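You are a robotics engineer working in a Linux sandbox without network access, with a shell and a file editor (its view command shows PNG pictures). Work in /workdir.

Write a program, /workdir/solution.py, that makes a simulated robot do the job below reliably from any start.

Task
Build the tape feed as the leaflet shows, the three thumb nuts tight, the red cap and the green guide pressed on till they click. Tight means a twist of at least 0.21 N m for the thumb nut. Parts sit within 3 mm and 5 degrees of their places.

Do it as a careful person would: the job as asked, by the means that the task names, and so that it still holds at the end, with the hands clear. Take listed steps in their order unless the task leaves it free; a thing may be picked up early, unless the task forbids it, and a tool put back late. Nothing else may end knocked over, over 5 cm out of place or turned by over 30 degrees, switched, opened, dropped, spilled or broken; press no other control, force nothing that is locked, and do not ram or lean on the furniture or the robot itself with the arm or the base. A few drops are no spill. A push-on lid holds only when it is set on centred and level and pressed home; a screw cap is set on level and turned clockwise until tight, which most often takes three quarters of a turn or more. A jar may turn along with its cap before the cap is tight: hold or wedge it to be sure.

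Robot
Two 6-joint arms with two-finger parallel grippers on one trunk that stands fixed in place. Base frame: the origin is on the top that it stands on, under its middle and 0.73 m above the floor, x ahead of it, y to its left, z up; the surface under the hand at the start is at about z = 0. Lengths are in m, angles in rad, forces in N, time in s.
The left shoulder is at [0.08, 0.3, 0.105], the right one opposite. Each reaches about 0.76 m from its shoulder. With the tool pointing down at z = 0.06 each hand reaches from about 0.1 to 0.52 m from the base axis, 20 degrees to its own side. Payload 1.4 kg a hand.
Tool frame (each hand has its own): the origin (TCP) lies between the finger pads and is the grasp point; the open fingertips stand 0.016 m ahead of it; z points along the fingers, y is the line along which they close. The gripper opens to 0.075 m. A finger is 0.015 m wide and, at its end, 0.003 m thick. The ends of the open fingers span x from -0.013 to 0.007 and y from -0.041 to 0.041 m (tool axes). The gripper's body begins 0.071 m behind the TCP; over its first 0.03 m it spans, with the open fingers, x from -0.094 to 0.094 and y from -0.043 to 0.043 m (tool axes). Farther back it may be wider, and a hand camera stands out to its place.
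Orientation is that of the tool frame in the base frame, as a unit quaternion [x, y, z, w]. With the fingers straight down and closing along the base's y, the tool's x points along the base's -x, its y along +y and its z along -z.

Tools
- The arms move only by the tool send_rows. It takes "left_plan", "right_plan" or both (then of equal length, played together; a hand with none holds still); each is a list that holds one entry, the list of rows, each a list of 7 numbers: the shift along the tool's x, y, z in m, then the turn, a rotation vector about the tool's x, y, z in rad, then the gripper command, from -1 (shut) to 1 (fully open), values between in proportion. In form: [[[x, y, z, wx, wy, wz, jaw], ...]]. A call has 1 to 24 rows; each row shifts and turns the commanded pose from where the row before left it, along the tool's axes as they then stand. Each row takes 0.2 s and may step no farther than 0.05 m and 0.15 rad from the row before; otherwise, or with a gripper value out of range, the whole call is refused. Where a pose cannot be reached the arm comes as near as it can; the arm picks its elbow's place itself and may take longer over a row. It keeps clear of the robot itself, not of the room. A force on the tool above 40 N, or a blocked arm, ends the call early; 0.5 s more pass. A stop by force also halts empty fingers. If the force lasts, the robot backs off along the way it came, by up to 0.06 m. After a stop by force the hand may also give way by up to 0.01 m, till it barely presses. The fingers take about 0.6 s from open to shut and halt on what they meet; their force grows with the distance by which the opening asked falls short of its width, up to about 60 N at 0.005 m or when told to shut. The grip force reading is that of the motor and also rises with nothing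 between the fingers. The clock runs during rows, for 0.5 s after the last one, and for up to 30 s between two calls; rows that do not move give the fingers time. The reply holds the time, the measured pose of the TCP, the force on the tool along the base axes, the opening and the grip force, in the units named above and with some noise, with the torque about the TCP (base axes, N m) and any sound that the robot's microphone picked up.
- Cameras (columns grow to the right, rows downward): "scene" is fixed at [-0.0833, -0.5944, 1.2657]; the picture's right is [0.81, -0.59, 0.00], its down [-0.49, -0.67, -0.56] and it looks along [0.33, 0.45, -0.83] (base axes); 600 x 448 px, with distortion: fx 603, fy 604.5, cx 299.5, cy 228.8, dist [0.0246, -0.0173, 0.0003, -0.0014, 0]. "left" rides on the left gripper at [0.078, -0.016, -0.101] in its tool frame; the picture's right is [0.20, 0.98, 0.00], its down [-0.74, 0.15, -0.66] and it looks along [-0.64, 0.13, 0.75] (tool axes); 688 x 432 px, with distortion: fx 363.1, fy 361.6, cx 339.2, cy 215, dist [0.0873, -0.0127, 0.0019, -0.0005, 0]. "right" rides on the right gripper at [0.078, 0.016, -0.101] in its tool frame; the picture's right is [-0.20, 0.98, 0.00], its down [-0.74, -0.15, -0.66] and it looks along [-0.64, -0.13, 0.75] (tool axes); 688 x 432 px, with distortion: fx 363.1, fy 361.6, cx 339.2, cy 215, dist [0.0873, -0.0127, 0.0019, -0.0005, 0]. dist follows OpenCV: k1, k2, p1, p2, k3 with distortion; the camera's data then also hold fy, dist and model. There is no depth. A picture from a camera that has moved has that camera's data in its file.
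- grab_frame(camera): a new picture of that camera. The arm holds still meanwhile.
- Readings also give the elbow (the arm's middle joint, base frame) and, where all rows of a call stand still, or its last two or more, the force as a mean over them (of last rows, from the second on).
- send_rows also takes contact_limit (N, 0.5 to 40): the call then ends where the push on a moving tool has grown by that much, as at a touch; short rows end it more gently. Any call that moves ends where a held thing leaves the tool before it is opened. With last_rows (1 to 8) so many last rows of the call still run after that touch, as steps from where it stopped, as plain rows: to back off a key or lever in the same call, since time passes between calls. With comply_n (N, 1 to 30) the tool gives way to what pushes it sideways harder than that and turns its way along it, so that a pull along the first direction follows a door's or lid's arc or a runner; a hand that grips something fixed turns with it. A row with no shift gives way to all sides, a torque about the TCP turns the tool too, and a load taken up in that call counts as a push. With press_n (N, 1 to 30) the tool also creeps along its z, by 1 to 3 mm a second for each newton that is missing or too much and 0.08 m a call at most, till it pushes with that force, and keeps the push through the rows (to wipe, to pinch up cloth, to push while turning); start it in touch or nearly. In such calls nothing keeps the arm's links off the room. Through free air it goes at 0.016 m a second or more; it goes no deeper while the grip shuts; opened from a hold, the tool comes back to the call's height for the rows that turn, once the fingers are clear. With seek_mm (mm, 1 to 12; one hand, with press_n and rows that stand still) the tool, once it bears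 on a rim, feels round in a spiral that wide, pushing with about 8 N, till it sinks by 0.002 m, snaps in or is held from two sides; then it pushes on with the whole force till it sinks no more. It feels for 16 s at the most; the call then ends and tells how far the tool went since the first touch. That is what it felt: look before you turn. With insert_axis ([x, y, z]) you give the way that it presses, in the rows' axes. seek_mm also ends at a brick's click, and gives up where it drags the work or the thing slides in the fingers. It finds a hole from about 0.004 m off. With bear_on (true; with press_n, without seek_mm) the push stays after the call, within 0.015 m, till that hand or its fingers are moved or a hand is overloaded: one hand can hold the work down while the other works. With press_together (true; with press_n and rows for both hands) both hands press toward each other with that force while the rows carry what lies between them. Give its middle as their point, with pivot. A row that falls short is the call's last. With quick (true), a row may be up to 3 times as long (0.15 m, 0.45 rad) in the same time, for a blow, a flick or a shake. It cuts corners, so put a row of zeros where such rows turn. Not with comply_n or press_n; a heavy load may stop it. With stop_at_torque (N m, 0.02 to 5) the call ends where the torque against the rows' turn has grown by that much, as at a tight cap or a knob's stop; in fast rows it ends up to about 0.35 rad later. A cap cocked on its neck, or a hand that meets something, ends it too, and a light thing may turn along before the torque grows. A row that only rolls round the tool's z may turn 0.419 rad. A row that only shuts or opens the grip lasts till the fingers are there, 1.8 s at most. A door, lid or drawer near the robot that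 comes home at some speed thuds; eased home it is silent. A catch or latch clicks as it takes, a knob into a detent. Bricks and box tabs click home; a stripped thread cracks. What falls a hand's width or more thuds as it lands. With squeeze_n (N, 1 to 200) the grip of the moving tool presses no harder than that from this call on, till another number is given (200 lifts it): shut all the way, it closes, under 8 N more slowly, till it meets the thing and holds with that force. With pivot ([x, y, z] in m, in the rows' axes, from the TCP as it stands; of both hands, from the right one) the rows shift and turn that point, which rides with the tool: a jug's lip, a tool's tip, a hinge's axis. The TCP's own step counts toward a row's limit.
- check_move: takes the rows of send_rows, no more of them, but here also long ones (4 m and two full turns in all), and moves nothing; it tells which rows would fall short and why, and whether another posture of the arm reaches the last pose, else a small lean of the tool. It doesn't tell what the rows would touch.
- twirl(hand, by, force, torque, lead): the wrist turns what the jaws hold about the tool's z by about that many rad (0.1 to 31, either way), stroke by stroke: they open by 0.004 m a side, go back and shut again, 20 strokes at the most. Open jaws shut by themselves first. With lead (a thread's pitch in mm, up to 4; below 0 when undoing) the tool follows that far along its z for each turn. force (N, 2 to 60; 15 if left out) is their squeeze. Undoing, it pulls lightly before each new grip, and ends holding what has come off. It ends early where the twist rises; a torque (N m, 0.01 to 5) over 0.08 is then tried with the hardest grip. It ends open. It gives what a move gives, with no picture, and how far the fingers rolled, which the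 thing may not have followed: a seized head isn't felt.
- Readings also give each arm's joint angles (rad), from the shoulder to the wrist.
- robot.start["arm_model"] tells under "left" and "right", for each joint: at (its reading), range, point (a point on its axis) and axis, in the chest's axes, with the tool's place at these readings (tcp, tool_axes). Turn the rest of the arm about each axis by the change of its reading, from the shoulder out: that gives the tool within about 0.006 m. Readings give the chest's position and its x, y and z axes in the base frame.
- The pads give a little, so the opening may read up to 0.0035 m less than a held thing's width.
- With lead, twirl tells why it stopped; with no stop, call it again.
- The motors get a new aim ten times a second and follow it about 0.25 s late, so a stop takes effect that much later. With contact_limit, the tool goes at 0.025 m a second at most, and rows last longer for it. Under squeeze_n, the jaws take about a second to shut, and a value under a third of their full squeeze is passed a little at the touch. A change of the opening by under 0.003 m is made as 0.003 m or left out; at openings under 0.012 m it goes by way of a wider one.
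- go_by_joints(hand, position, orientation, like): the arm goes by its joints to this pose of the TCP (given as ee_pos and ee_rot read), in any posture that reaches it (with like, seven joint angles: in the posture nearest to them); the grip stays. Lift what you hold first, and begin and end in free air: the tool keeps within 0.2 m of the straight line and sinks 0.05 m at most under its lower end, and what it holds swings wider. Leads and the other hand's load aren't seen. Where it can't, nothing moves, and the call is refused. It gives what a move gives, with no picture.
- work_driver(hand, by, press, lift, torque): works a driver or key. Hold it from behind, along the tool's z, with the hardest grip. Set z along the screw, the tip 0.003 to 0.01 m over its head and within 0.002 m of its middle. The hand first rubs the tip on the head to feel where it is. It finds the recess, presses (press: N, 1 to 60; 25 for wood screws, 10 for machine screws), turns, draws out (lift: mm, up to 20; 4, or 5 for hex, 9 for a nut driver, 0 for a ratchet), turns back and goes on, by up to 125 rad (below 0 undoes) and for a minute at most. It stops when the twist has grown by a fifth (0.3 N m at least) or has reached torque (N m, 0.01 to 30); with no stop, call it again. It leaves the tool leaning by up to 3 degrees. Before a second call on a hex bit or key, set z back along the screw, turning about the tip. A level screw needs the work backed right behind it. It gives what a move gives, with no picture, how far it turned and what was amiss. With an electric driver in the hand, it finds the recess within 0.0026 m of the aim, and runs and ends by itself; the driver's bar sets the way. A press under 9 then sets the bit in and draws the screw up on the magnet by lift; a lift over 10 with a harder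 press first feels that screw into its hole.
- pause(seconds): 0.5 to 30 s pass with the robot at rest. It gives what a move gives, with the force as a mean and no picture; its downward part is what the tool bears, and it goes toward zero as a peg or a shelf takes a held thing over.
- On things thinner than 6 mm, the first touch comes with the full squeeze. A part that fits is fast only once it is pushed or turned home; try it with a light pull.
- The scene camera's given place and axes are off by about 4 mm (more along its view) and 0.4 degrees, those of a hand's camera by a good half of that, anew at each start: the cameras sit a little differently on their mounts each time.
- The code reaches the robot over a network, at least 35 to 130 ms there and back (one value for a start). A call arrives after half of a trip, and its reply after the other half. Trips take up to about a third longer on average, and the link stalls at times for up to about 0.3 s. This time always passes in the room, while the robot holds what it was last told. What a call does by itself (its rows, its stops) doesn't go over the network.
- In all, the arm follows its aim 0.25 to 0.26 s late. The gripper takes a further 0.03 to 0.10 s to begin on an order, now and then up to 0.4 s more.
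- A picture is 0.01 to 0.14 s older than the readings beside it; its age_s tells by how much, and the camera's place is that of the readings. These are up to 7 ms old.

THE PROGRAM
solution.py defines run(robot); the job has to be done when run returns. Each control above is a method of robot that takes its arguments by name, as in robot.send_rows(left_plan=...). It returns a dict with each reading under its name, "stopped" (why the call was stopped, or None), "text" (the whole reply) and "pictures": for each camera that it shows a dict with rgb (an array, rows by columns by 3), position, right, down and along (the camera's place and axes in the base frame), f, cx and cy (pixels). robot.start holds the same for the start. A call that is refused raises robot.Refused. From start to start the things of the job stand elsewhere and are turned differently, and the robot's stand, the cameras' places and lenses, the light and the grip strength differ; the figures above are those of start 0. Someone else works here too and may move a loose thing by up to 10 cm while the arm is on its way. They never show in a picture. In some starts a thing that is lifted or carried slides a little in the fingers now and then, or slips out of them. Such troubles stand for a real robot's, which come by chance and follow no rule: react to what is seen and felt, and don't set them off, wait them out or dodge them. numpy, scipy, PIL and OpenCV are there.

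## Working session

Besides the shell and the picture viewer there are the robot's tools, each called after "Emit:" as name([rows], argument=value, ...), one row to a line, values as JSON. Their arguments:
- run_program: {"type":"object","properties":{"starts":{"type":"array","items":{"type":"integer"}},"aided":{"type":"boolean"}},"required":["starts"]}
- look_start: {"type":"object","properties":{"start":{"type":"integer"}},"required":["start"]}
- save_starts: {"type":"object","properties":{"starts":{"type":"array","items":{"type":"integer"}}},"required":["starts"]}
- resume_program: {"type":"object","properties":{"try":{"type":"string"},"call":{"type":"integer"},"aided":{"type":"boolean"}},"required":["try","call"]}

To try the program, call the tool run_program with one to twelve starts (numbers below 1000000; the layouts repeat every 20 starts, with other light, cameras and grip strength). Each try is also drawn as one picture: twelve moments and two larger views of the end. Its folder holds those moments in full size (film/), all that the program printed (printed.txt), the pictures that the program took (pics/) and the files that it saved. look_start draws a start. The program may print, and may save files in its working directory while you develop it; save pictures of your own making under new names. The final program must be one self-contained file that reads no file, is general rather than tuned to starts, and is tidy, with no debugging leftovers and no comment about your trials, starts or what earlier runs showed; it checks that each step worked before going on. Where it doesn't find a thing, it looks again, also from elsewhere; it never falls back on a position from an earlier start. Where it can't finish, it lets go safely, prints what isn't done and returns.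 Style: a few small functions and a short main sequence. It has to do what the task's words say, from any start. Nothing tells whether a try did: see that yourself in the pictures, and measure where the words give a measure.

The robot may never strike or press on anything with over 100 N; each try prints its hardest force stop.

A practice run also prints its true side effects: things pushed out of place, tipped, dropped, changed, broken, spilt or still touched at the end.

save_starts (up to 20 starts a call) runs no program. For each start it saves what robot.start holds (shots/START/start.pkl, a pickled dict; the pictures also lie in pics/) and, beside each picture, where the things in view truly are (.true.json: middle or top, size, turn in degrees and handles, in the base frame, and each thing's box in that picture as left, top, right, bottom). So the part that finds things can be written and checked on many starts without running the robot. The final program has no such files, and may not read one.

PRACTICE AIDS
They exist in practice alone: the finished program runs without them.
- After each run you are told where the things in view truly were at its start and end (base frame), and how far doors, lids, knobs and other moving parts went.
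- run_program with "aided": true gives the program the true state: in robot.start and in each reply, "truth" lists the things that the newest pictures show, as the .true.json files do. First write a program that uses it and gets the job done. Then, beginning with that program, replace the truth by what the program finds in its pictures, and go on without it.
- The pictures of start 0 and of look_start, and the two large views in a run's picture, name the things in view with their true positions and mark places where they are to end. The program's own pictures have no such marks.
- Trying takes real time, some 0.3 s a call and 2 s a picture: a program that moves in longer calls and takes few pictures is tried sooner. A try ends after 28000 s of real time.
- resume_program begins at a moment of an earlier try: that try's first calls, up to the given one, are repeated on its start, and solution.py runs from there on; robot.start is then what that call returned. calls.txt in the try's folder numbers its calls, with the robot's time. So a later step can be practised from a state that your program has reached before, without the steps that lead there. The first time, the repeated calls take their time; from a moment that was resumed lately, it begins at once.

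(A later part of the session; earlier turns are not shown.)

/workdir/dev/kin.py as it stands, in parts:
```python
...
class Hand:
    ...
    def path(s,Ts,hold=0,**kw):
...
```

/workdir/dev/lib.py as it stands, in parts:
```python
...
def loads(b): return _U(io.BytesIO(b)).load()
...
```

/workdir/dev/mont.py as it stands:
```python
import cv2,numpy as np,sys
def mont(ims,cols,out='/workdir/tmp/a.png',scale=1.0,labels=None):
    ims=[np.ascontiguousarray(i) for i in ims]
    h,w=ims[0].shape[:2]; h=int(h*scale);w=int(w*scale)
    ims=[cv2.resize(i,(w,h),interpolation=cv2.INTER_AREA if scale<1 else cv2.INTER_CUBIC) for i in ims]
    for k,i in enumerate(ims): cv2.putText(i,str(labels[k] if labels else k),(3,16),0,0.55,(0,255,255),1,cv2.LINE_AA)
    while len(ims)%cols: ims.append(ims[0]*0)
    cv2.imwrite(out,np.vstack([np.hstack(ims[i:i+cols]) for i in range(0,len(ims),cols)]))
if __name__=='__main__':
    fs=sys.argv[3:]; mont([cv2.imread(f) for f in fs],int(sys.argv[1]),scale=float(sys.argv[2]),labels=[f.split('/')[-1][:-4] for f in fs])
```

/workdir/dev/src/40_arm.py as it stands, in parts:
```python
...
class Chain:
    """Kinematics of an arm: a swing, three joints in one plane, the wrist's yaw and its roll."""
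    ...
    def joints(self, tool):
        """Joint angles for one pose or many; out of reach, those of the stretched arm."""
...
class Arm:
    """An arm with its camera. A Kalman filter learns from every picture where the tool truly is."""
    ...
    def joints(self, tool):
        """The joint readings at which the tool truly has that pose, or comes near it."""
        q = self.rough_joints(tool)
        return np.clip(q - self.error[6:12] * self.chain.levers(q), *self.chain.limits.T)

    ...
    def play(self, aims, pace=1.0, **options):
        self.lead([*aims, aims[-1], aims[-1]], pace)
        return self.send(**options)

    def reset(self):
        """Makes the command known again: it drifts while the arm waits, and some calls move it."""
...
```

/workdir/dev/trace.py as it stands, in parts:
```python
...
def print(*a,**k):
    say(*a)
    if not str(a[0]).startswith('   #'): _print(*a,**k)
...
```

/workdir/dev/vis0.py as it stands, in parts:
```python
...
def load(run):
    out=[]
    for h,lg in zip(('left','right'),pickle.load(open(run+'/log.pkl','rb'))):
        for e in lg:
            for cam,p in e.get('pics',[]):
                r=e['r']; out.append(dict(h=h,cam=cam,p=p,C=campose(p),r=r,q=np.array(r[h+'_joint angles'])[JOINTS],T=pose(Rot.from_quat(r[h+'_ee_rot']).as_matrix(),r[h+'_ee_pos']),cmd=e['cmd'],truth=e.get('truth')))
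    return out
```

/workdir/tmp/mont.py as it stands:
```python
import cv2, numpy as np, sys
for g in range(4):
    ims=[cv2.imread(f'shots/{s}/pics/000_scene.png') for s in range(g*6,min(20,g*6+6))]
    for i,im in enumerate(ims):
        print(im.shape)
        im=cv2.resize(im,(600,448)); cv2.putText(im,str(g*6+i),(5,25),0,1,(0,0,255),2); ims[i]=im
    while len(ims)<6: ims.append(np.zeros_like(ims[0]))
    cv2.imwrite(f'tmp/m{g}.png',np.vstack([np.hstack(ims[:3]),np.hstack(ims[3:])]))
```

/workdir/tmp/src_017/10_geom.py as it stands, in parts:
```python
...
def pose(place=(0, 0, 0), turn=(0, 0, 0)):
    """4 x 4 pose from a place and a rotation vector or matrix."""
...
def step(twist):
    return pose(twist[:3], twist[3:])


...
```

View /workdir/runs/022_start45/film/10_796s.png

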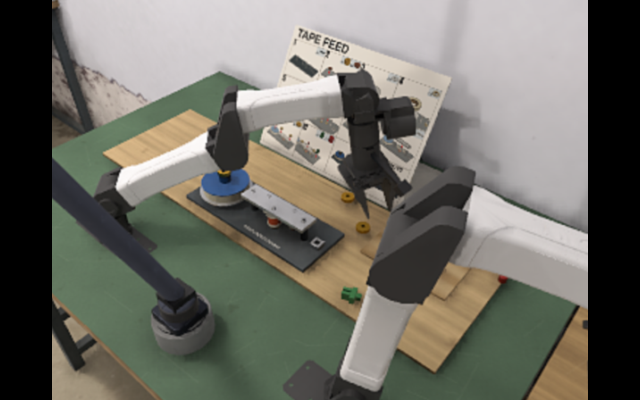

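```bash
cd /workdir/dev; export OMP_NUM_THREADS=1 OPENBLAS_NUM_THREADS=1; cat > t27.py <<'E'
from lib import *
np.set_printoptions(precision=3,suppress=True,linewidth=200)
rows=[]
for run in sorted(glob.glob('/workdir/runs/0[12][0-9]_*'))+sorted(glob.glob('/workdir/runs/0[3-9][0-9]_*')):
    if run.split('/')[-1]<'013' or not os.path.exists(run+'/rec.pkl'): continue
    st,log=pickle.load(open(run+'/rec.pkl','rb'))
    if 'arm_model' not in st: st=pickle.load(open('/workdir/runs/022_start45/rec.pkl','rb'))[0]
    ch={s:Chain(st['arm_model'][s],(0,0,.105)) for s in('left','right')}; cmd={}
    for i,(n,k,r) in enumerate(log):
        if isinstance(r,str): continue
        if n=='go_by_joints': cmd[k['hand']]=pose(k['position'],Rotation.from_quat(k['orientation']).as_matrix())
        elif n=='send_rows':
            s='left' if 'left_plan' in k else 'right'
            if s not in cmd: continue
            for row in k[s+'_plan'][0]: cmd[s]=cmd[s]@step(np.array(row[:6]))
            if r['stopped'] or 'press_n' in k: del cmd[s]; continue
            q=np.delete(r[s+'_joint angles'],2); c=ch[s].joints(cmd[s])
            rows.append((run[-11:],i+1,s,q,c,r[s+'_torque'],r[s+'_wrist_force']))
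print(len(rows))
print('high q3')
for x in sorted(rows,key=lambda x:-x[3][3])[:25]: print(*x)
print('big lag')
for x in rows:
    if np.abs(x[3]-x[4])[:5].max()>.04 and 'start45' not in x[0]: print(x[0],x[1],x[2],x[3],x[4]-x[3],x[5],x[6])
E
python3 t27.py | cut -c1-200 | head -90
```

```text
4822
high q3
/017_start1 275 right [ 1.513  0.583  0.517  1.522  2.056 -1.035] [-1.516  0.58   0.532  1.515  1.073  1.038] [-0.03, 0.03, 0.0] [0.0, -2.3, -1.5]
/017_start1 988 left [0.487 0.934 0.7   1.52  1.522 1.831] [0.487 0.929 0.711 1.512 1.522 1.831] [-0.06, 0.03, -0.02] [-2.5, 1.8, -1.3]
/017_start1 982 left [0.487 0.922 0.693 1.517 1.522 1.836] [0.487 0.923 0.691 1.515 1.522 1.835] [-0.01, 0.0, -0.02] [-1.5, 0.9, -0.8]
022_start78 74 left [ 0.682  0.967  0.653  1.517  1.679 -1.915] [ 0.684  0.948  0.66   1.512  1.685 -1.915] [0.0, -0.02, 0.01] [-0.2, 0.3, -2.0]
/017_start1 983 left [0.487 0.925 0.693 1.515 1.522 1.838] [0.486 0.926 0.691 1.513 1.522 1.834] [0.04, 0.03, -0.03] [-3.6, 0.7, -0.7]
022_start78 444 left [0.227 0.829 0.831 1.515 1.564 1.822] [0.229 0.82  0.854 1.512 1.565 1.828] [-0.05, -0.02, -0.04] [1.9, 0.6, -0.3]
019_start42 108 left [ 0.923  0.771  0.798  1.513  1.531 -0.674] [ 0.925  0.783  0.792  1.513  1.531 -0.673] [-0.03, -0.02, 0.0] [-0.6, 0.9, -0.8]
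019_start58 77 right [ 0.333 -0.243  1.279  1.513  1.599  0.08 ] [-0.339 -0.254  1.283  1.511  1.539 -0.074] [0.02, -0.01, 0.02] [-0.2, -1.3, -3.0]
019_start58 78 right [ 0.333 -0.244  1.278  1.513  1.599  0.075] [-0.339 -0.254  1.283  1.511  1.539 -0.074] [0.03, 0.02, -0.03] [-0.2, -0.3, -0.7]
/017_start1 984 left [0.487 0.929 0.698 1.511 1.522 1.829] [0.485 0.928 0.692 1.512 1.521 1.832] [0.02, 0.02, -0.01] [-0.3, 0.6, -0.4]
019_start42 110 left [ 0.923  0.778  0.754  1.511  1.531 -0.672] [ 0.923  0.777  0.755  1.513  1.529 -0.673] [0.01, -0.01, -0.02] [1.3, -1.4, 0.9]
019_start47 171 right [ 1.44   0.696  1.426  1.511  2.037 -0.778] [-1.441  0.688  1.427  1.512  1.104  0.779] [0.0, 0.01, 0.04] [-0.4, 3.0, -0.8]
/017_start1 985 left [0.485 0.929 0.696 1.51  1.522 1.833] [0.485 0.927 0.692 1.51  1.521 1.834] [-0.01, 0.0, 0.02] [1.4, -2.5, 0.8]
019_start47 190 right [ 1.447  0.951  0.546  1.51   1.957 -1.721] [-1.448  0.964  0.537  1.513  1.192  1.721] [-0.02, -0.01, 0.0] [-0.9, 0.9, -0.1]
/017_start1 979 left [0.48  0.958 0.59  1.506 1.517 1.833] [0.486 0.958 0.579 1.511 1.521 1.84 ] [0.0, -0.02, -0.03] [0.4, -0.3, -0.6]
/017_start1 981 left [0.482 0.935 0.703 1.506 1.524 1.833] [0.485 0.927 0.696 1.511 1.522 1.834] [0.05, 0.05, 0.02] [3.5, -2.5, 0.6]
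022_start43 493 right [0.169 0.41  1.852 1.503 1.482 0.075] [-0.173  0.412  1.858  1.511  1.661 -0.074] [-0.01, -0.01, 0.03] [0.2, 0.0, 0.1]
022_start74 434 left [0.6   0.937 0.656 1.503 1.56  1.894] [0.61  0.922 0.648 1.512 1.564 1.906] [-0.01, 0.0, 0.02] [0.6, -0.3, 1.0]
/015_start0 2 left [-0.555  0.838  0.824  1.501  1.576  1.827] [-0.556  0.821  0.848  1.485  1.58   1.828] [-0.01, -0.01, 0.0] [-0.1, -0.3, -0.2]
/017_start0 629 left [0.339 0.838 0.817 1.501 1.567 1.923] [0.34  0.831 0.828 1.496 1.569 1.923] [-0.01, 0.01, -0.01] [0.5, 0.4, 0.1]
022_start43 492 right [0.169 0.358 1.794 1.501 1.475 0.073] [-0.173  0.368  1.792  1.511  1.661 -0.074] [0.0, 0.01, -0.02] [0.1, 0.4, 0.4]
/017_start0 526 left [-0.557  0.834  0.834  1.497  1.576  1.831] [-0.556  0.82   0.846  1.487  1.578  1.835] [-0.04, -0.04, 0.02] [-1.1, -1.1, -0.3]
/017_start0 529 left [-0.555  0.85   0.819  1.497  1.576  1.833] [-0.556  0.828  0.834  1.492  1.579  1.832] [-0.01, 0.01, -0.01] [3.2, 1.4, 0.6]
022_start74 574 right [ 1.433  0.543  0.574  1.494  2.114 -1.131] [-1.44   0.564  0.535  1.514  1.017  1.126] [0.01, 0.02, 0.03] [-0.4, -1.4, -0.8]
/013_start0 91 right [0.899 0.89  0.572 1.492 1.564 0.11 ] [-0.896  0.915  0.534  1.515  1.58  -0.109] [0.02, -0.03, -0.03] [-1.1, -1.9, 0.0]
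big lag
/013_start0 4 right [-1.222  0.126  1.62   1.3    1.075  1.417] [ 2.444 -0.006 -0.001  0.001  0.996 -2.837] [0.02, 0.01, 0.01] [-0.3, -0.7, 0.4]
/013_start0 20 right [-0.876  0.122  1.625  1.3    1.072  1.419] [ 1.749 -0.002 -0.006  0.001  0.999 -2.838] [-0.03, -0.02, -0.01] [1.1, 0.1, -1.1]
/013_start0 22 right [-0.513  0.119  1.625  1.309  1.068  1.41 ] [ 1.02   0.001 -0.005 -0.008  1.003 -2.83 ] [-0.02, -0.01, -0.03] [-0.5, 0.2, -1.0]
/013_start0 24 right [-0.148  0.117  1.623  1.307  1.063  1.414] [ 0.288  0.003 -0.003 -0.006  1.008 -2.834] [0.01, -0.04, 0.01] [-1.1, -0.9, -1.7]
/013_start0 26 right [0.234 0.117 1.621 1.302 1.068 1.429] [-0.461  0.003 -0.001 -0.002  1.003 -2.849] [0.0, -0.02, -0.02] [-1.4, 0.0, -0.7]
/013_start0 28 right [0.595 0.117 1.618 1.307 1.066 1.424] [-1.188  0.003  0.002 -0.007  1.005 -2.844] [0.01, 0.02, 0.06] [1.2, -0.8, 1.5]
/013_start0 30 right [-1.216  0.115  1.632  1.29   1.077  1.424] [ 2.438  0.005 -0.013  0.011  0.994 -2.844] [0.03, 0.0, -0.02] [0.7, -1.4, 2.2]
/013_start0 31 right [-1.222  0.115  1.635  1.292  1.073  1.422] [ 2.444  0.005 -0.016  0.009  0.998 -2.842] [0.01, 0.05, -0.03] [0.4, -0.9, 0.6]
/013_start0 71 right [0.38  0.698 0.916 1.319 1.454 0.016] [-0.759  0.021 -0.028  0.013  0.231 -0.025] [0.03, 0.01, -0.01] [-4.7, -1.5, -1.5]
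/013_start0 72 right [ 0.602  0.775  0.953  1.206  1.508 -0.175] [-1.199 -0.    -0.008 -0.001  0.125  0.358] [-0.04, 0.01, 0.0] [1.8, 1.8, -0.1]
/013_start0 74 right [ 0.595  0.77   1.028  1.131  1.51  -0.182] [-1.186 -0.001 -0.018  0.012  0.122  0.368] [0.0, 0.02, -0.02] [2.4, 1.2, -0.1]
/013_start0 75 right [ 0.592  0.764  1.016  1.141  1.508 -0.187] [-1.181  0.004 -0.015  0.008  0.125  0.376] [0.0, 0.01, -0.02] [0.8, 1.0, -0.2]
/013_start0 76 right [ 0.592  0.766  1.131  1.023  1.508 -0.187] [-1.181  0.014 -0.016  0.005  0.124  0.376] [0.0, 0.01, -0.01] [0.7, 1.6, 0.4]
/013_start0 77 right [ 0.592  0.768  1.129  1.019  1.508 -0.187] [-1.181  0.012 -0.014  0.009  0.124  0.376] [0.0, 0.03, 0.05] [-0.3, -0.1, -1.3]
/013_start0 78 right [ 0.59   0.764  1.033  1.124  1.506 -0.188] [-1.177  0.001 -0.035  0.024  0.129  0.38 ] [0.02, -0.05, 0.03] [-0.3, -0.1, -1.1]
/013_start0 79 right [0.895 0.778 0.806 1.333 1.56  0.103] [-1.792  0.001 -0.031  0.026  0.012 -0.212] [0.01, 0.0, 0.01] [1.2, 0.7, -0.1]
/013_start0 81 right [0.897 0.817 0.775 1.356 1.562 0.11 ] [-1.792  0.005 -0.023  0.011  0.019 -0.218] [-0.01, 0.02, 0.01] [0.1, -0.3, -0.7]
/013_start0 83 right [0.895 0.819 0.798 1.337 1.562 0.112] [-1.79   0.003 -0.034  0.02   0.019 -0.22 ] [0.04, -0.02, 0.01] [0.0, -0.2, 0.2]
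/013_start0 84 right [0.899 0.817 0.77  1.354 1.56  0.112] [-1.795  0.004 -0.014  0.008  0.02  -0.22 ] [0.02, -0.04, 0.01] [-2.4, -1.8, -0.4]
/013_start0 85 right [0.897 0.819 0.782 1.347 1.562 0.112] [-1.792  0.004 -0.022  0.013  0.019 -0.22 ] [0.0, 0.01, -0.01] [-1.7, -0.6, -1.3]
/013_start0 86 right [0.897 0.817 0.771 1.351 1.56  0.11 ] [-1.792  0.006 -0.012  0.009  0.021 -0.217] [0.02, 0.04, 0.0] [0.2, -0.5, -0.2]
/013_start0 87 right [0.897 0.827 0.785 1.346 1.564 0.11 ] [-1.793 -0.003 -0.021  0.013  0.016 -0.217] [-0.04, 0.0, -0.02] [1.7, 1.8, 0.3]
/013_start0 88 right [0.899 0.812 0.845 1.295 1.562 0.11 ] [-1.795 -0.017 -0.005  0.004  0.019 -0.217] [-0.03, 0.02, -0.01] [2.9, 3.2, 0.9]
/013_start0 89 right [0.899 0.798 1.023 1.133 1.564 0.112] [-1.796 -0.009  0.003 -0.004  0.017 -0.22 ] [0.02, -0.02, -0.02] [0.5, 0.8, 1.3]
/013_start0 90 right [0.899 0.798 1.025 1.129 1.564 0.112] [-1.796 -0.009  0.001 -0.     0.017 -0.22 ] [0.0, -0.03, -0.02] [1.0, 1.8, 0.4]
/013_start0 91 right [0.899 0.89  0.572 1.492 1.564 0.11 ] [-1.795  0.025 -0.038  0.023  0.016 -0.219] [0.02, -0.03, -0.03] [-1.1, -1.9, 0.0]
/013_start0 93 right [-0.97   0.22   1.494  1.326  1.136  1.255] [ 1.938 -0.006 -0.003 -0.001  0.876 -2.517] [-0.04, 0.09, -0.01] [1.4, -2.6, 1.8]
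/013_start0 94 right [-1.223  0.122  1.623  1.302  1.08   1.412] [ 2.445 -0.002 -0.004 -0.001  0.991 -2.832] [-0.01, 0.02, 0.01] [1.2, -0.9, 0.1]
/013_start0 182 right [0.243 0.223 1.777 1.121 1.342 1.55 ] [-0.485  0.01  -0.009  0.007  0.455 -3.097] [0.0, -0.01, -0.02] [-0.8, 0.5, 0.1]
/013_start0 184 right [0.244 0.246 1.82  1.068 1.346 1.552] [-0.482 -0.001 -0.005  0.003  0.452 -3.095] [0.04, 0.04, 0.02] [0.3, -1.1, 0.2]
/013_start0 185 right [0.239 0.246 1.824 1.065 1.344 1.545] [-0.475 -0.001 -0.011  0.006  0.454 -3.085] [0.0, 0.0, -0.03] [0.1, 0.5, 0.2]
/013_start0 186 right [0.239 0.243 1.822 1.066 1.344 1.541] [-0.474  0.001 -0.013  0.008  0.454 -3.081] [0.01, -0.04, 0.02] [-1.0, 0.7, -1.2]
/013_start0 187 right [0.237 0.246 1.815 1.068 1.344 1.541] [-0.472 -0.001 -0.01   0.008  0.454 -3.081] [0.02, -0.01, -0.02] [0.0, 0.0, -0.5]
/013_start0 188 right [0.237 0.281 1.894 0.956 1.346 1.543] [-0.473  0.006 -0.     0.     0.452 -3.085] [-0.01, 0.01, -0.01] [-0.1, 0.0, 0.0]
/013_start0 189 right [0.239 0.284 1.901 0.948 1.342 1.543] [-0.475  0.003 -0.007  0.008  0.456 -3.085] [-0.03, -0.01, 0.0] [0.8, 0.0, 1.3]
/013_start0 190 right [0.236 0.25  1.817 1.066 1.344 1.543] [-0.471 -0.011 -0.013  0.006  0.456 -3.084] [0.02, -0.03, 0.0] [0.7, -0.1, -1.2]
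/013_start0 191 right [0.831 0.703 0.888 1.452 1.353 1.881] [-1.658  0.014 -0.018  0.019  0.437 -3.76 ] [0.04, 0.01, 0.0] [-2.0, -2.3, -1.2]
/013_start0 193 right [0.833 0.684 1.012 1.351 1.361 1.888] [-1.662 -0.007 -0.016  0.012  0.423 -3.771] [-0.02, 0.0, -0.01] [0.9, 1.5, -0.2]
/013_start0 194 right [0.833 0.677 1.002 1.361 1.358 1.881] [-1.662 -0.004 -0.008  0.004  0.427 -3.762] [-0.01, 0.0, 0.01] [0.0, 0.3, 0.6]
/013_start0 196 right [0.833 0.675 1.019 1.342 1.361 1.883] [-1.663 -0.005 -0.007  0.007  0.422 -3.767] [0.01, 0.01, 0.05] [0.1, -0.4, 0.3]
/013_start0 197 right [0.833 0.672 1.018 1.351 1.36  1.887] [-1.663 -0.001 -0.006 -0.001  0.424 -3.771] [0.04, -0.01, 0.0] [-1.1, -0.7, -0.9]
/013_start0 198 right [0.834 0.674 1.023 1.342 1.358 1.888] [-1.664 -0.    -0.011  0.006  0.427 -3.772] [-0.02, -0.02, 0.03] [1.9, -0.2, -0.2]
/013_start0 199 right [0.833 0.663 1.068 1.302 1.358 1.89 ] [-1.663 -0.001  0.004 -0.006  0.426 -3.773] [-0.04, 0.0, 0.03] [1.6, 1.5, 1.1]
/013_start0 206 right [-1.133  0.15   1.59   1.306  1.089  1.438] [ 2.266 -0.006 -0.001 -0.     0.97  -2.878] [-0.02, -0.01, -0.01] [-0.1, 0.3, -1.1]
/013_start0 207 right [-1.22   0.133  1.616  1.302  1.079  1.417] [ 2.442 -0.013  0.003 -0.001  0.992 -2.837] [0.02, 0.03, -0.03] [0.8, -0.9, 0.7]
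/013_start0 235 right [-0.456  0.838  1.063  1.384  0.96   0.794] [ 0.912  0.009  0.008 -0.004  1.23  -1.587] [0.01, 0.03, -0.01] [0.5, -0.1, 0.9]
/013_start0 237 right [-0.456  0.857  1.11   1.33   0.951  0.794] [ 0.911  0.001 -0.001  0.     1.238 -1.586] [-0.02, -0.01, 0.04] [-1.3, -0.1, 0.4]
/013_start0 238 right [-0.456  0.881  1.185  1.229  0.951  0.792] [ 0.911  0.016 -0.001 -0.001  1.237 -1.583] [-0.06, 0.04, 0.04] [-0.7, -0.5, 1.7]
/013_start0 239 right [-0.456  0.885  1.187  1.23   0.949  0.791] [ 0.911  0.012 -0.003 -0.002  1.239 -1.582] [-0.02, 0.0, -0.01] [-1.4, 0.7, 0.8]
/013_start0 240 right [-0.456  0.862  1.119  1.328  0.949  0.791] [ 0.912 -0.018 -0.002  0.002  1.242 -1.581] [0.01, 0.01, 0.02] [0.8, -0.9, -1.1]
/013_start0 241 right [ 0.763  0.103  1.99   0.112  1.1   -0.312] [-1.522 -0.013  0.002 -0.004  0.946  0.629] [0.01, -0.01, -0.03] [-0.6, -0.9, -0.3]
/013_start0 242 right [ 0.761  0.103  2.019  0.072  1.101 -0.314] [-1.521 -0.001  0.004 -0.007  0.945  0.631] [-0.02, 0.05, 0.01] [0.8, -0.9, -0.3]
/013_start0 244 right [ 0.763  0.129  2.061 -0.002  1.11  -0.319] [-1.528 -0.004 -0.003  0.003  0.922  0.642] [0.05, -0.04, -0.01] [0.4, -0.3, -0.6]
/013_start0 245 right [ 0.764  0.124  2.059  0.009  1.11  -0.325] [-1.53  -0.002 -0.002 -0.007  0.922  0.648] [-0.04, -0.01, 0.02] [-0.1, -0.7, -0.4]
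/013_start0 246 right [ 0.766  0.126  2.056  0.003  1.11  -0.323] [-1.533 -0.003  0.001 -0.006  0.922  0.644] [-0.05, 0.02, 0.01] [1.4, 0.7, -0.7]
/013_start0 248 right [ 0.763  0.12   2.089 -0.044  1.1   -0.314] [-1.527 -0.002  0.002 -0.01   0.943  0.624] [-0.03, -0.01, -0.02] [0.3, 0.7, 0.6]
/013_start0 249 right [ 0.763  0.122  2.093 -0.052  1.101 -0.309] [-1.526 -0.005 -0.001 -0.005  0.944  0.618] [-0.01, 0.05, -0.01] [1.9, 0.2, -0.5]
/013_start0 250 right [ 0.761  0.12   2.091 -0.049  1.093 -0.311] [-1.522 -0.003  0.    -0.006  0.955  0.621] [-0.03, -0.02, -0.03] [-0.1, 0.2, 0.5]
/013_start0 251 right [ 0.761  0.134  2.121 -0.099  1.093 -0.311] [-1.523  0.009  0.005 -0.006  0.953  0.62 ] [-0.02, -0.01, 0.03] [-0.3, -0.4, 0.7]
/013_start0 252 right [ 0.761  0.195  2.185 -0.225  1.094 -0.311] [-1.524  0.009  0.007 -0.007  0.951  0.62 ] [-0.01, 0.02, -0.02] [0.4, 0.5, -0.2]
/013_start0 253 right [ 0.761  0.195  2.187 -0.225  1.094 -0.311] [-1.524  0.009  0.005 -0.007  0.951  0.62 ] [-0.02, 0.02, 0.01] [0.2, 1.2, 1.0]
/013_start0 254 right [ 0.761  0.084  2.019  0.051  1.093 -0.312] [-1.521 -0.012 -0.009  0.013  0.958  0.623] [0.03, -0.03, 0.0] [0.4, -0.3, -0.7]Traceback (most recent call last):
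  File "/workdir/dev/t27.py", line 24, in <module>
    if np.abs(x[3]-x[4])[:5].max()>.04 and 'start45' not in x[0]: print(x[0],x[1],x[2],x[3],x[4]-x[3],x[5],x[6])
                                                                  ~~~~~^^^^^^^^^^^^^^^^^^^^^^^^^^^^^^^^^^^^^^^^^
BrokenPipeError: [Errno 32] Broken pipe
```

```bash
cd /workdir; python3 - <<'E'
import cv2
im=cv2.imread('runs/022_start45/film/10_796s.png')[50:290,190:470]
cv2.imwrite('tmp/a.png',cv2.resize(im,None,fx=3.2,fy=3.2,interpolation=cv2.INTER_CUBIC))
E
grep -n "^#3[0-9][0-9]\|^#2[0-9][0-9]" runs/022_start45/log.txt | head -5 | cut -c1-100; cat runs/022_start45/calls.txt | sed -n '1,3p;377,381p' | cut -c1-300
```

```text
138:#218 t68 wall537 green guide cost 30.0 right at [ -61. -438.] yaw 23 lean 0 lift 0.0 op 42 sl 0.
147:#237 t461 wall584 guide roller cost 2.9 right at [-110. -389.] yaw -3 lean 30 lift 1.0 op 46 sl 
167:#263 t513 wall648 sleeve cost 0.6 right at [  18. -277.] yaw 30 lean 15 lift 0.0 op 32 sl 0.79 |
181:#282 t550 wall691 sleeve cost 0.2 right at [ 156. -233.] yaw 15 lean 7 lift 0.0 op 32 sl 0.46 | 
195:#300 t582 wall726 bridge cost 0.2 right at [  85. -315.] yaw 90 lean 7 lift 0.0 op 60 sl 0.58 | 
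1 2.3 s go_by_joints
2 7.5 s send_rows
3 8.3 s go_by_joints
377 779.4 s go_by_joints
378 783.9 s send_rows
379 786.2 s go_by_joints
380 788.7 s send_rows
381 791.1 s go_by_joints
```

View /workdir/tmp/a.png

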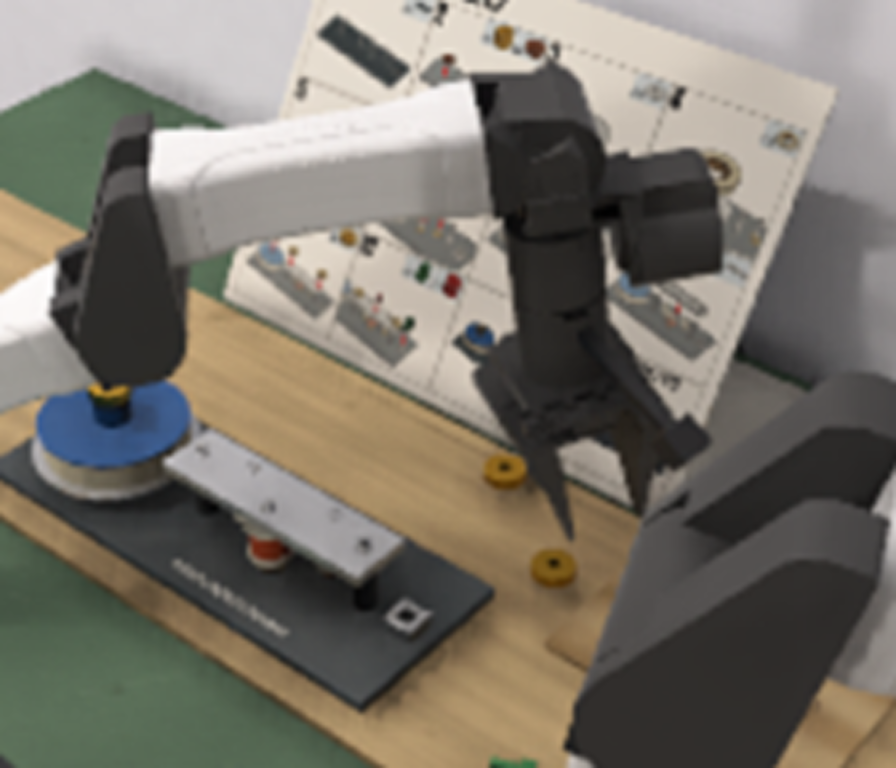

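```bash
cd /workdir/dev; export OMP_NUM_THREADS=1 OPENBLAS_NUM_THREADS=1; python3 - <<'E'
from lib import *
np.set_printoptions(precision=3,suppress=True,linewidth=200)
for run in sorted(glob.glob('/workdir/runs/022_*')+glob.glob('/workdir/runs/019_*')):
    st,log=pickle.load(open(run+'/rec.pkl','rb'))
    S=pickle.load(open(run+'/states.pkl','rb')); d=loads(S[max(S)])
    for a in d['arms']:
        s=a['side']; q=np.array([r[s+'_joint angles'] for n,k,r in log if isinstance(r,dict) and s+'_joint angles' in r])
        print(run[-11:],s,'err',a['error'][:6],a['error'][7:10],'max q3',np.sort(q[:,4])[[-1,-5]])
st,log=pickle.load(open('/workdir/runs/022_start45/rec.pkl','rb'))
q=[(i+1,r['left_joint angles'],r['left_torque']) for i,(n,k,r) in enumerate(log[:376]) if isinstance(r,dict) and 'left_plan' in k and r['left_joint angles'][4]>1.32]
for x in q: print(*x)
E
```

```text
019_start42 left err [ 0.005 -0.002  0.004  0.012  0.024  0.003] [-0.011 -0.002 -0.004] max q3 [1.513 1.468]
019_start42 right err [-0.002  0.005 -0.004 -0.004 -0.014 -0.004] [-0.01  -0.02   0.006] max q3 [1.429 1.307]
019_start47 left err [ 0.004 -0.007 -0.014 -0.029  0.039 -0.037] [-0.007  0.003 -0.003] max q3 [1.44  1.429]
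019_start47 right err [-0.001  0.004  0.005 -0.048 -0.013 -0.064] [ 0.     0.007 -0.015] max q3 [1.511 1.447]
019_start54 left err [-0.01   0.016  0.007  0.027 -0.014  0.02 ] [ 0.002 -0.004 -0.002] max q3 [1.386 1.302]
019_start54 right err [-0.017  0.035 -0.022  0.014 -0.039 -0.041] [ 0.011 -0.01  -0.03 ] max q3 [1.431 1.407]
019_start58 left err [ 0.026  0.001 -0.006 -0.041  0.003 -0.036] [-0.007  0.002 -0.003] max q3 [1.403 1.36 ]
019_start58 right err [ 0.029  0.001  0.004  0.04   0.001 -0.034] [-0.007 -0.006  0.001] max q3 [1.513 1.428]
022_start43 left err [-0.017  0.009  0.005  0.053 -0.008 -0.003] [-0.009 -0.005 -0.017] max q3 [1.447 1.4  ]
022_start43 right err [-0.029  0.025 -0.022  0.007 -0.048  0.003] [ 0.004 -0.014 -0.015] max q3 [1.503 1.442]
022_start45 left err [-0.017 -0.001 -0.009  0.107 -0.01  -0.024] [-0.01  -0.011 -0.02 ] max q3 [1.353 1.347]
022_start45 right err [-0.013  0.013 -0.007  0.052  0.012 -0.01 ] [-0.007 -0.011 -0.009] max q3 [1.435 1.417]
022_start74 left err [-0.008  0.009 -0.007  0.035 -0.018  0.023] [-0.008 -0.009 -0.018] max q3 [1.503 1.436]
022_start74 right err [-0.018  0.002 -0.009  0.012 -0.037 -0.043] [-0.005 -0.005 -0.017] max q3 [1.494 1.429]
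022_start78 left err [ 0.03  -0.001 -0.003 -0.049 -0.001 -0.033] [-0.009 -0.006 -0.017] max q3 [1.517 1.44 ]
022_start78 right err [ 0.024  0.023 -0.001  0.031 -0.002 -0.042] [ 0.003 -0.012 -0.016] max q3 [1.426 1.379]
200 [1.173, 0.7, 0.0, 0.97, 1.353, 1.573, 1.171] [0.07, 0.0, -0.05]
```

```bash
cd /workdir; cat > tmp/tail_x.py <<'E'
def run(robot):
    np.set_printoptions(precision=3,suppress=True,linewidth=200)
    for side,s in (('left',1),('right',-1)):
        arm=Arm(robot,side); arm.reset()
        for q in ([0,.5,.9,1.3,1.571,0],[0,.5,.9,1.42,1.571,0],[0,.5,.9,1.511,1.571,0],[0,.5,.9,1.511,1.571,1.86],[0,.5,.9,1.511,1.571,-1.86],[0,.5,.9,1.511,2.1,0],[0,.8,.55,1.511,1.571,1.86],[.8*s,.8,.55,1.511,1.571,1.86],[0,.5,.9,1.3,1.571,0],[-1.2*s,.5,.9,1.3,1.571,2.03],[-1.2*s,.5,.9,1.3,1.571,-2.03]):
            q=np.array(q); r=arm.play([q]); print(side,q,arm.q-q,r[side+'_torque'],r[side+'_wrist_force'])
E
dev/build.sh tmp/tail_x.py; cat dev/build.sh
```

```text
#!/bin/bash
# build.sh [tail files...]  -> solution.py
cd /workdir; cat dev/src/*.py "$@" > solution.py
```

Emit:
run_program(starts=[45,43])

```text
start 45: the program ran to its end; ended at 90 s after 29 calls; force stops 0; side effects: none; picture: runs/023_start45/film.png
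truly, at the start (base frame, m): brake ring middle [0.434, 0.206, 0.014], turned -164.0 degrees; reel platter middle [0.27, 0.365, 0.019], turned -90.0 degrees; small tape reel middle [0.386, 0.526, 0.019], turned 172.0 degrees; reel cover middle [0.415, 0.365, 0.024], turned -90.0 degrees; brass spacer middle [0.384, 0.157, 0.014], turned -55.0 degrees; guide roller middle [0.173, -0.294, 0.014], turned 86.0 degrees; brass spacer middle [0.441, 0.117, 0.014], turned -5.0 degrees; rubber roller middle [0.22, -0.163, 0.022], turned 128.0 degrees; brass spacer middle [0.403, 0.286, 0.014], turned -156.0 degrees; guide roller middle [0.211, -0.106, 0.022], turned -96.0 degrees; pillar sleeve middle [0.44, -0.137, 0.034], turned -20.0 degrees; roller bridge middle [0.37, -0.22, 0.029], turned -90.0 degrees; thumb nut middle [0.445, -0.01, 0.016], turned 29.0 degrees; thumb nut middle [0.389, -0.093, 0.016], turned -57.0 degrees; oil cap middle [0.449, -0.373, 0.017], turned 115.0 degrees; tape guide middle [0.222, -0.342, 0.018], turned 33.0 degrees
truly, at the end (base frame, m): brake ring middle [0.434, 0.206, 0.014], turned -164.0 degrees; reel platter middle [0.27, 0.365, 0.019], turned -90.0 degrees; small tape reel middle [0.386, 0.526, 0.019], turned 172.0 degrees; reel cover middle [0.415, 0.365, 0.024], turned -90.0 degrees; brass spacer middle [0.384, 0.157, 0.014], turned -55.0 degrees; brass spacer middle [0.441, 0.117, 0.014], turned -5.0 degrees; rubber roller middle [0.22, -0.163, 0.022], turned 128.0 degrees; brass spacer middle [0.403, 0.286, 0.014], turned -156.0 degrees; guide roller middle [0.211, -0.106, 0.022], turned -96.0 degrees; pillar sleeve middle [0.303, -0.181, 0.028], turned -91.0 degrees; pillar sleeve middle [0.44, -0.137, 0.034], turned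 -20.0 degrees; roller bridge middle [0.37, -0.22, 0.029], turned -90.0 degrees; thumb nut middle [0.445, -0.01, 0.016], turned 29.0 degrees; thumb nut middle [0.389, -0.093, 0.016], turned -57.0 degrees; thumb nut middle [0.19, 0.488, 0.009], turned 164.0 degrees
1 0.   ] [ 0.    -0.005 -0.    -0.087 -0.004  0.001] [-0.01, -0.28, 0.03] [-0.7, 0.4, -0.6]
left [0.    0.5   0.9   1.511 1.571 1.86 ] [ 0.    -0.003  0.007 -0.088  0.    -0.006] [0.0, -0.25, 0.01] [-0.9, 0.4, -0.9]
left [ 0.     0.5    0.9    1.511  1.571 -1.86 ] [ 0.001  0.    -0.003 -0.085  0.     0.005] [-0.03, -0.32, 0.03] [-1.9, 0.2, -2.9]
left [0.    0.5   0.9   1.511 2.1   0.   ] [ 0.    -0.002  0.007 -0.086 -0.01  -0.002] [-0.04, -0.24, 0.0] [0.4, 0.3, -0.7]
left [0.    0.8   0.55  1.511 1.571 1.86 ] [-0.009 -0.056  0.019 -0.181  0.004 -0.093] [0.13, -2.14, 0.1] [-21.4, 2.5, 2.0]
left [0.8   0.8   0.55  1.511 1.571 1.86 ] [ 0.001  0.014 -0.004 -0.138  0.     0.006] [-0.31, -0.3, 0.01] [0.0, -0.3, -2.0]
left [0.    0.5   0.9   1.3   1.571 0.   ] [-0.     0.008  0.011 -0.004  0.003  0.003] [0.04, -0.04, 0.01] [-3.4, 0.0, -1.7]
left [-1.2    0.5    0.9    1.3    1.571  2.03 ] [-0.002  0.008  0.009 -0.001  0.    -0.009] [0.04, 0.04, 0.0] [0.4, 0.0, -1.3]
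left [-1.2    0.5    0.9    1.3    1.571 -2.03 ] [-0.001 -0.004  0.019 -0.009  0.002  0.007] [0.0, 0.02, 0.04] [0.4, -0.1, -0.6]
right [0.    0.5   0.9   1.3   1.571 0.   ] [-0.001 -0.01   0.005  0.003  0.001 -0.003] [-0.01, 0.03, -0.04] [-0.3, 0.2, 0.3]
right [0.    0.5   0.9   1.42  1.571 0.   ] [-0.    -0.013  0.013 -0.015  0.004 -0.001] [0.02, 0.04, -0.02] [1.7, 0.0, 1.3]
right [0.    0.5   0.9   1.511 1.571 0.   ] [-0.    -0.005 -0.001 -0.016  0.004 -0.001] [0.0, -0.04, 0.0] [-1.5, -0.1, -0.3]
right [0.    0.5   0.9   1.511 1.571 1.86 ] [-0.001 -0.004 -0.002 -0.017 -0.    -0.009] [0.0, -0.03, -0.04] [-1.2, 0.4, -0.5]
right [ 0.     0.5    0.9    1.511  1.571 -1.86 ] [-0.001 -0.001 -0.004 -0.019  0.     0.005] [0.0, -0.06, 0.01] [0.0, 0.2, 0.2]
right [0.    0.5   0.9   1.511 2.1   0.   ] [-0.002 -0.    -0.003 -0.018 -0.014 -0.004] [-0.02, -0.05, -0.03] [-1.6, 0.5, -1.3]
right [0.    0.8   0.55  1.511 1.571 1.86 ] [-0.001 -0.012  0.009 -0.075  0.004 -0.005] [0.06, -0.21, -0.01] [-4.3, 0.9, -3.0]
right [-0.8    0.8    0.55   1.511  1.571  1.86 ] [ 0.    -0.001  0.013 -0.031 -0.001 -0.002] [0.05, -0.05, -0.04] [-0.7, -1.2, -1.4]
right [0.    0.5   0.9   1.3   1.571 0.   ] [-0.003  0.014 -0.002  0.002  0.001  0.007] [0.01, 0.03, 0.0] [-1.5, 0.2, -1.3]
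right [1.2   0.5   0.9   1.3   1.571 2.03 ] [-0.     0.013  0.001  0.001 -0.    -0.004] [0.04, 0.0, -0.01] [1.1, -3.6, 2.9]
right [ 1.2    0.5    0.9    1.3    1.571 -2.03 ] [ 0.     0.01  -0.006  0.002 -0.003  0.011] [0.02, 0.02, 0.02] [1.0, -2.1, 1.4]

start 43: the program ran to its end; ended at 91 s after 29 calls; force stops 0; side effects: none; picture: runs/023_start43/film.png
truly, at the start (base frame, m): brake ring middle [0.443, 0.318, 0.014], turned 149.0 degrees; reel platter middle [0.211, 0.456, 0.019], turned -69.0 degrees; small tape reel middle [0.19, 0.665, 0.016], turned -177.0 degrees; reel cover middle [0.415, 0.465, 0.024], turned -90.0 degrees; brass spacer middle [0.375, 0.101, 0.014], turned 9.0 degrees; guide roller middle [0.318, -0.19, 0.022], turned -90.0 degrees; brass spacer middle [0.442, 0.215, 0.014], turned -63.0 degrees; rubber roller middle [0.204, -0.096, 0.022], turned -175.0 degrees; brass spacer middle [0.461, 0.069, 0.014], turned -117.0 degrees; guide roller middle [0.285, -0.115, 0.022], turned -90.0 degrees; pillar sleeve middle [0.308, -0.079, 0.028], turned -4.0 degrees; pillar sleeve middle [0.42, -0.08, 0.034], turned -114.0 degrees; roller bridge middle [0.37, -0.12, 0.029], turned -90.0 degrees; thumb nut middle [0.264, -0.019, 0.016], turned -118.0 degrees; thumb nut middle [0.391, 0.052, 0.016], turned -84.0 degrees; thumb nut middle [0.208, 0.567, 0.016], turned -135.0 degrees
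truly, at the end (base frame, m): brake ring middle [0.443, 0.318, 0.014], turned 149.0 degrees; reel platter middle [0.211, 0.456, 0.019], turned -69.0 degrees; small tape reel middle [0.19, 0.665, 0.016], turned -177.0 degrees; reel cover middle [0.415, 0.465, 0.024], turned -90.0 degrees; guide roller middle [0.318, -0.19, 0.022], turned -90.0 degrees; brass spacer middle [0.442, 0.215, 0.014], turned -63.0 degrees; rubber roller middle [0.204, -0.096, 0.022], turned -175.0 degrees; brass spacer middle [0.461, 0.069, 0.014], turned -117.0 degrees; guide roller middle [0.285, -0.115, 0.022], turned -90.0 degrees; pillar sleeve middle [0.308, -0.079, 0.028], turned -4.0 degrees; roller bridge middle [0.37, -0.12, 0.029], turned -90.0 degrees; thumb nut middle [0.264, -0.019, 0.016], turned -118.0 degrees; thumb nut middle [0.208, 0.567, 0.016], turned -135.0 degrees; oil cap middle [0.487, -0.083, 0.008], turned -87.0 degrees; tape guide middle [0.206, -0.259, 0.018], turned -177.0 degrees
] [ 0.003 -0.006  0.011 -0.025  0.001  0.003] [0.03, -0.07, 0.0] [-1.4, 0.2, -0.6]
left [0.    0.5   0.9   1.511 1.571 1.86 ] [ 0.002 -0.004  0.011 -0.027 -0.    -0.007] [-0.03, -0.05, -0.03] [-0.6, -0.6, -2.1]
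left [ 0.     0.5    0.9    1.511  1.571 -1.86 ] [ 0.003 -0.     0.004 -0.028  0.001  0.01 ] [0.0, -0.06, 0.01] [1.9, -0.3, 0.3]
left [0.    0.5   0.9   1.511 2.1   0.   ] [ 0.002 -0.006  0.015 -0.026 -0.003 -0.002] [0.01, -0.06, -0.02] [0.1, 0.1, -0.5]
left [0.    0.8   0.55  1.511 1.571 1.86 ] [ 0.002 -0.047  0.043 -0.089  0.006 -0.008] [0.04, -0.33, 0.01] [-6.0, -0.1, -0.6]
left [0.8   0.8   0.55  1.511 1.571 1.86 ] [-0.008  0.022 -0.023 -0.057 -0.002 -0.001] [-0.13, -0.12, 0.01] [1.9, -2.3, 0.0]
left [0.    0.5   0.9   1.3   1.571 0.   ] [-0.002  0.02  -0.007  0.005  0.002  0.002] [-0.03, 0.01, 0.05] [2.0, 0.3, 1.3]
left [-1.2    0.5    0.9    1.3    1.571  2.03 ] [ 0.    -0.008  0.036 -0.016  0.003 -0.005] [0.0, 0.01, -0.02] [0.5, 2.2, 1.4]
left [-1.2    0.5    0.9    1.3    1.571 -2.03 ] [-0.003 -0.009  0.029 -0.008 -0.001  0.002] [-0.01, -0.03, 0.02] [-0.1, -0.5, -1.7]
right [0.    0.5   0.9   1.3   1.571 0.   ] [-0.001  0.004 -0.024  0.019  0.    -0.007] [0.03, 0.01, -0.05] [-3.4, 0.1, -1.1]
right [0.    0.5   0.9   1.42  1.571 0.   ] [ 0.     0.005 -0.019  0.008  0.002 -0.002] [-0.03, -0.02, -0.02] [-1.8, -0.3, -0.4]
right [0.    0.5   0.9   1.511 1.571 0.   ] [-0.001  0.004 -0.009  0.002 -0.001 -0.001] [-0.03, -0.05, 0.02] [0.8, -0.1, 1.6]
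right [0.    0.5   0.9   1.511 1.571 1.86 ] [-0.001  0.005  0.    -0.001 -0.    -0.009] [-0.01, 0.01, 0.0] [0.5, -0.5, -0.3]
right [ 0.     0.5    0.9    1.511  1.571 -1.86 ] [ 0.002 -0.001  0.012 -0.009 -0.001  0.01 ] [0.04, -0.01, -0.03] [0.7, -0.4, 1.3]
right [0.    0.5   0.9   1.511 2.1   0.   ] [ 0.001 -0.001 -0.     0.003 -0.006 -0.002] [0.0, -0.04, -0.05] [-0.2, 0.5, -0.2]
right [0.    0.8   0.55  1.511 1.571 1.86 ] [ 0.001 -0.023  0.018 -0.001  0.005 -0.004] [0.01, -0.06, 0.03] [-2.9, 0.1, -0.8]
right [-0.8    0.8    0.55   1.511  1.571  1.86 ] [-0.001 -0.041  0.101 -0.054  0.005  0.001] [-0.03, 0.01, 0.03] [0.3, -1.2, -1.3]
right [0.    0.5   0.9   1.3   1.571 0.   ] [ 0.005  0.008  0.005 -0.     0.004  0.016] [0.01, 0.01, 0.0] [-0.4, 0.3, -0.6]
right [1.2   0.5   0.9   1.3   1.571 2.03 ] [-0.001  0.013 -0.003 -0.     0.001 -0.009] [0.01, -0.03, 0.0] [0.8, -1.6, 1.2]
right [ 1.2    0.5    0.9    1.3    1.571 -2.03 ] [ 0.001  0.009 -0.002 -0.004  0.     0.007] [-0.01, 0.0, 0.01] [0.8, -1.3, 0.0]
```

```bash
cd /workdir; f=runs/022_start78/log.txt; grep -v -e align -e settle $f | cut -c1-190 | awk '/thumb nut cost/{p=1} p' | head -60; grep -c . $f
```

```text
#336 t557 wall879 thumb nut cost 0.2 left at [-52. 456.] yaw 150 lean 0 lift 0.0 op 45 sl 0.33 | at [  0. 108.] yaw 105 lean 0 lift 0.0 op 36 sl 0.29  
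  close: moved [-0.6 -0.6 -0. ] score 0.90 lift 0.0 op 45 est-true [-0.2  0.2  0.1] tilt 0/0
  #346 gripped: w 27.8 hold-nominal [-0.2  0.1 -1.4]
     in hand [ 0.3  0.  -0.8] [-0.1 -0.9 -0. ] sup 0.67 est-true [ 0.6 -0.3  0.6] tilt 1/1
  #354 lower to 3.3 [1.6 0.4 4.5] F [0.9, 0.3, 3.8] w 27.8
  #355 SPIRAL True [ 1.5  1.  -2.6]
  #358 thread True
   #376 send_rows {'stopped': 'stopped in row 11 (left hand): the torque grew by the amount asked; the commanded pose is now the measured one', 'stopped in row 11 (left hand)': 'the torque g
  #389 tight True 0.4
  #392 seat [ 0.3 -0.1  0.5] lean 0.3 sup 0.71 est-true [ 0.3 -0.1  0.5] tilt 0/0
#393 t822 wall1191 thumb nut cost 0.1 left at [110.  80.] yaw 90 lean 0 lift 0.0 op 45 sl 0.39 | at [ 0. 22.] yaw 90 lean 0 lift 0.0 op 36 sl 0.30  
  close: moved [-0.3 -0.6 -0.3] score 0.89 lift 0.0 op 45 est-true [ 0.4  0.  -0.4] tilt 0/0
  #399 gripped: w 27.8 hold-nominal [ 0.   0.2 -1.7]
     in hand [-1.2  0.1 -0. ] [ 0.   1.7 -0. ] sup 0.81 est-true [ 0.1  0.4 -0.7] tilt 2/1
  #406 lower to 3.0 [ 0.8 -0.3  4.5] F [-0.4, 1.0, 2.2] w 27.8
  #407 SPIRAL True [ 0.9 -0.2 -2.6]
  #410 thread True
   #428 send_rows {'stopped': 'stopped in row 11 (left hand): the torque grew by the amount asked; the commanded pose is now the measured one', 'stopped in row 11 (left hand)': 'the torque g
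  #438 tight True 0.41
  #441 seat [-0.2  0.3  0. ] lean 1.5 sup 0.84 est-true [-0.2  0.3  0. ] tilt 1/0
#442 t961 wall1414 thumb nut cost 0.5 left at [165. -47.] yaw 89 lean 0 lift 0.0 op 45 sl 0.20 | at [   0. -118.] yaw 60 lean 0 lift 0.0 op 36 sl 0.24  
  close: moved [-1.4 -0.7 -0.4] score 0.93 lift 0.0 op 45 est-true [-0.1 -0.7 -0.1] tilt 0/0
  #448 gripped: w 27.8 hold-nominal [ 0.   0.8 -3.3]
     in hand [-0.8  0.1  0.6] [-0.1  2.3 -0. ] sup 0.80 est-true [ 0.1 -0.5 -0.1] tilt 2/1
  #456 lower to 3.0 [ 1.1 -0.3  4.2] F [2.1, -1.2, 2.4] w 27.8
  #457 SPIRAL True [ 1.2 -0.1 -2.8]
  #460 thread True
   #482 send_rows {'stopped': 'stopped in row 15 (left hand): the held thing left the tool; the commanded pose is now the measured one', 'stopped in row 15 (left hand)': 'the held thing left
  #486 seat [-0.3 -0.1  0.1] lean 2.1 sup 0.70 est-true [-0.3 -0.1  0.1] tilt 2/0
Trying anew: the thumb nut is not home.
#487 t1121 wall1645 thumb nut cost 0.1 left at [  -0. -118.] yaw -150 lean 10 lift 0.0 op 45 sl 0.31 | at [   0. -118.] yaw -150 lean 7 lift 0.0 op 45 sl 0.29  MOUNTED
  close: moved [0. 0. 0.] score 0.70 lift 0.0 op 45 est-true [-0.3 -0.1  0.1] tilt 2/0
  #494 gripped: w 27.8 hold-nominal [-0.4 -0.2 -0.3]
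   #496 send_rows {'stopped': 'stopped in row 11 (left hand): the torque grew by the amount asked; the commanded pose is now the measured one', 'stopped in row 11 (left hand)': 'the torque g
  #497 tight False 0.0
  #500 seat [-0.2 -0.3 -0.6] lean 1.7 sup 0.76 est-true [-0.2 -0.3 -0.6] tilt 2/0
Trying anew: the thumb nut is not home.
#501 t1148 wall1674 thumb nut cost 0.2 left at [  -0. -118.] yaw -30 lean 6 lift 0.0 op 45 sl 0.29 | at [   0. -118.] yaw -30 lean 8 lift 0.0 op 45 sl 0.33  MOUNTED
  close: moved [0. 0. 0.] score 0.76 lift 0.0 op 45 est-true [-0.2 -0.3 -0.6] tilt 2/0
  #507 gripped: w 27.8 hold-nominal [-0.3  0.2 -0.6]
   #509 send_rows {'stopped': 'stopped in row 10 (left hand): the held thing left the tool; the commanded pose is now the measured one', 'stopped in row 10 (left hand)': 'the held thing left
  #513 seat [-0.2 -0.1 -0.6] lean 1.6 sup 0.82 est-true [-0.2 -0.1 -0.6] tilt 2/0
Trying anew: the thumb nut is not home.
#514 t1171 wall1697 thumb nut cost 0.2 left at [  -0. -118.] yaw -30 lean 6 lift 0.0 op 45 sl 0.30 | at [   0. -118.] yaw -30 lean 8 lift 0.0 op 45 sl 0.33  MOUNTED
  close: moved [0. 0. 0.] score 0.82 lift 0.0 op 45 est-true [-0.2 -0.1 -0.6] tilt 2/0
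  #520 gripped: w 27.8 hold-nominal [ 0.6 -0.4  1.9]
   #522 send_rows {'stopped': 'stopped in row 10 (left hand): the held thing left the tool; the commanded pose is now the measured one', 'stopped in row 10 (left hand)': 'the held thing left
  #526 seat [-0.3 -0.3 -0.7] lean 1.7 sup 0.75 est-true [-0.3 -0.3 -0.7] tilt 2/0
Trying anew: the thumb nut is not home.
#527 t1195 wall1721 thumb nut cost 0.2 left at [  -0. -118.] yaw -45 lean 6 lift 0.0 op 45 sl 0.29 | at [   0. -118.] yaw -45 lean 8 lift 0.0 op 45 sl 0.33  MOUNTED
  close: moved [0. 0. 0.] score 0.75 lift 0.0 op 45 est-true [-0.3 -0.3 -0.7] tilt 2/0
  #534 gripped: w 27.4 hold-nominal [ 1.2 -1.2  0.9]
   #538 send_rows {'stopped': 'stopped in row 9 (left hand): the held thing left the tool; the commanded pose is now the measured one', 'stopped in row 9 (left hand)': 'the held thing left t
  #542 seat [-0.3 -0.3 -0.7] lean 1.6 sup 0.77 est-true [-0.3 -0.3 -0.7] tilt 2/0
Trying anew: the thumb nut is not home.
#543 t1230 wall1765 thumb nut cost 0.3 left at [  -0. -118.] yaw -30 lean 6 lift 0.0 op 45 sl 0.30 | at [   0. -118.] yaw -30 lean 8 lift 0.0 op 45 sl 0.33  MOUNTED
  close: moved [0. 0. 0.] score 0.77 lift 0.0 op 45 est-true [-0.3 -0.3 -0.7] tilt 2/0
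  #549 gripped: w 27.8 hold-nominal [ 0.6 -0.3 -0.1]
   #551 send_rows {'stopped': 'stopped in row 10 (left hand): the held thing left the tool; the commanded pose is now the measured one', 'stopped in row 10 (left hand)': 'the held thing left
  #555 seat [-0.3 -0.3 -0.6] lean 1.7 sup 0.72 est-true [-0.3 -0.3 -0.6] tilt 2/0
401
```

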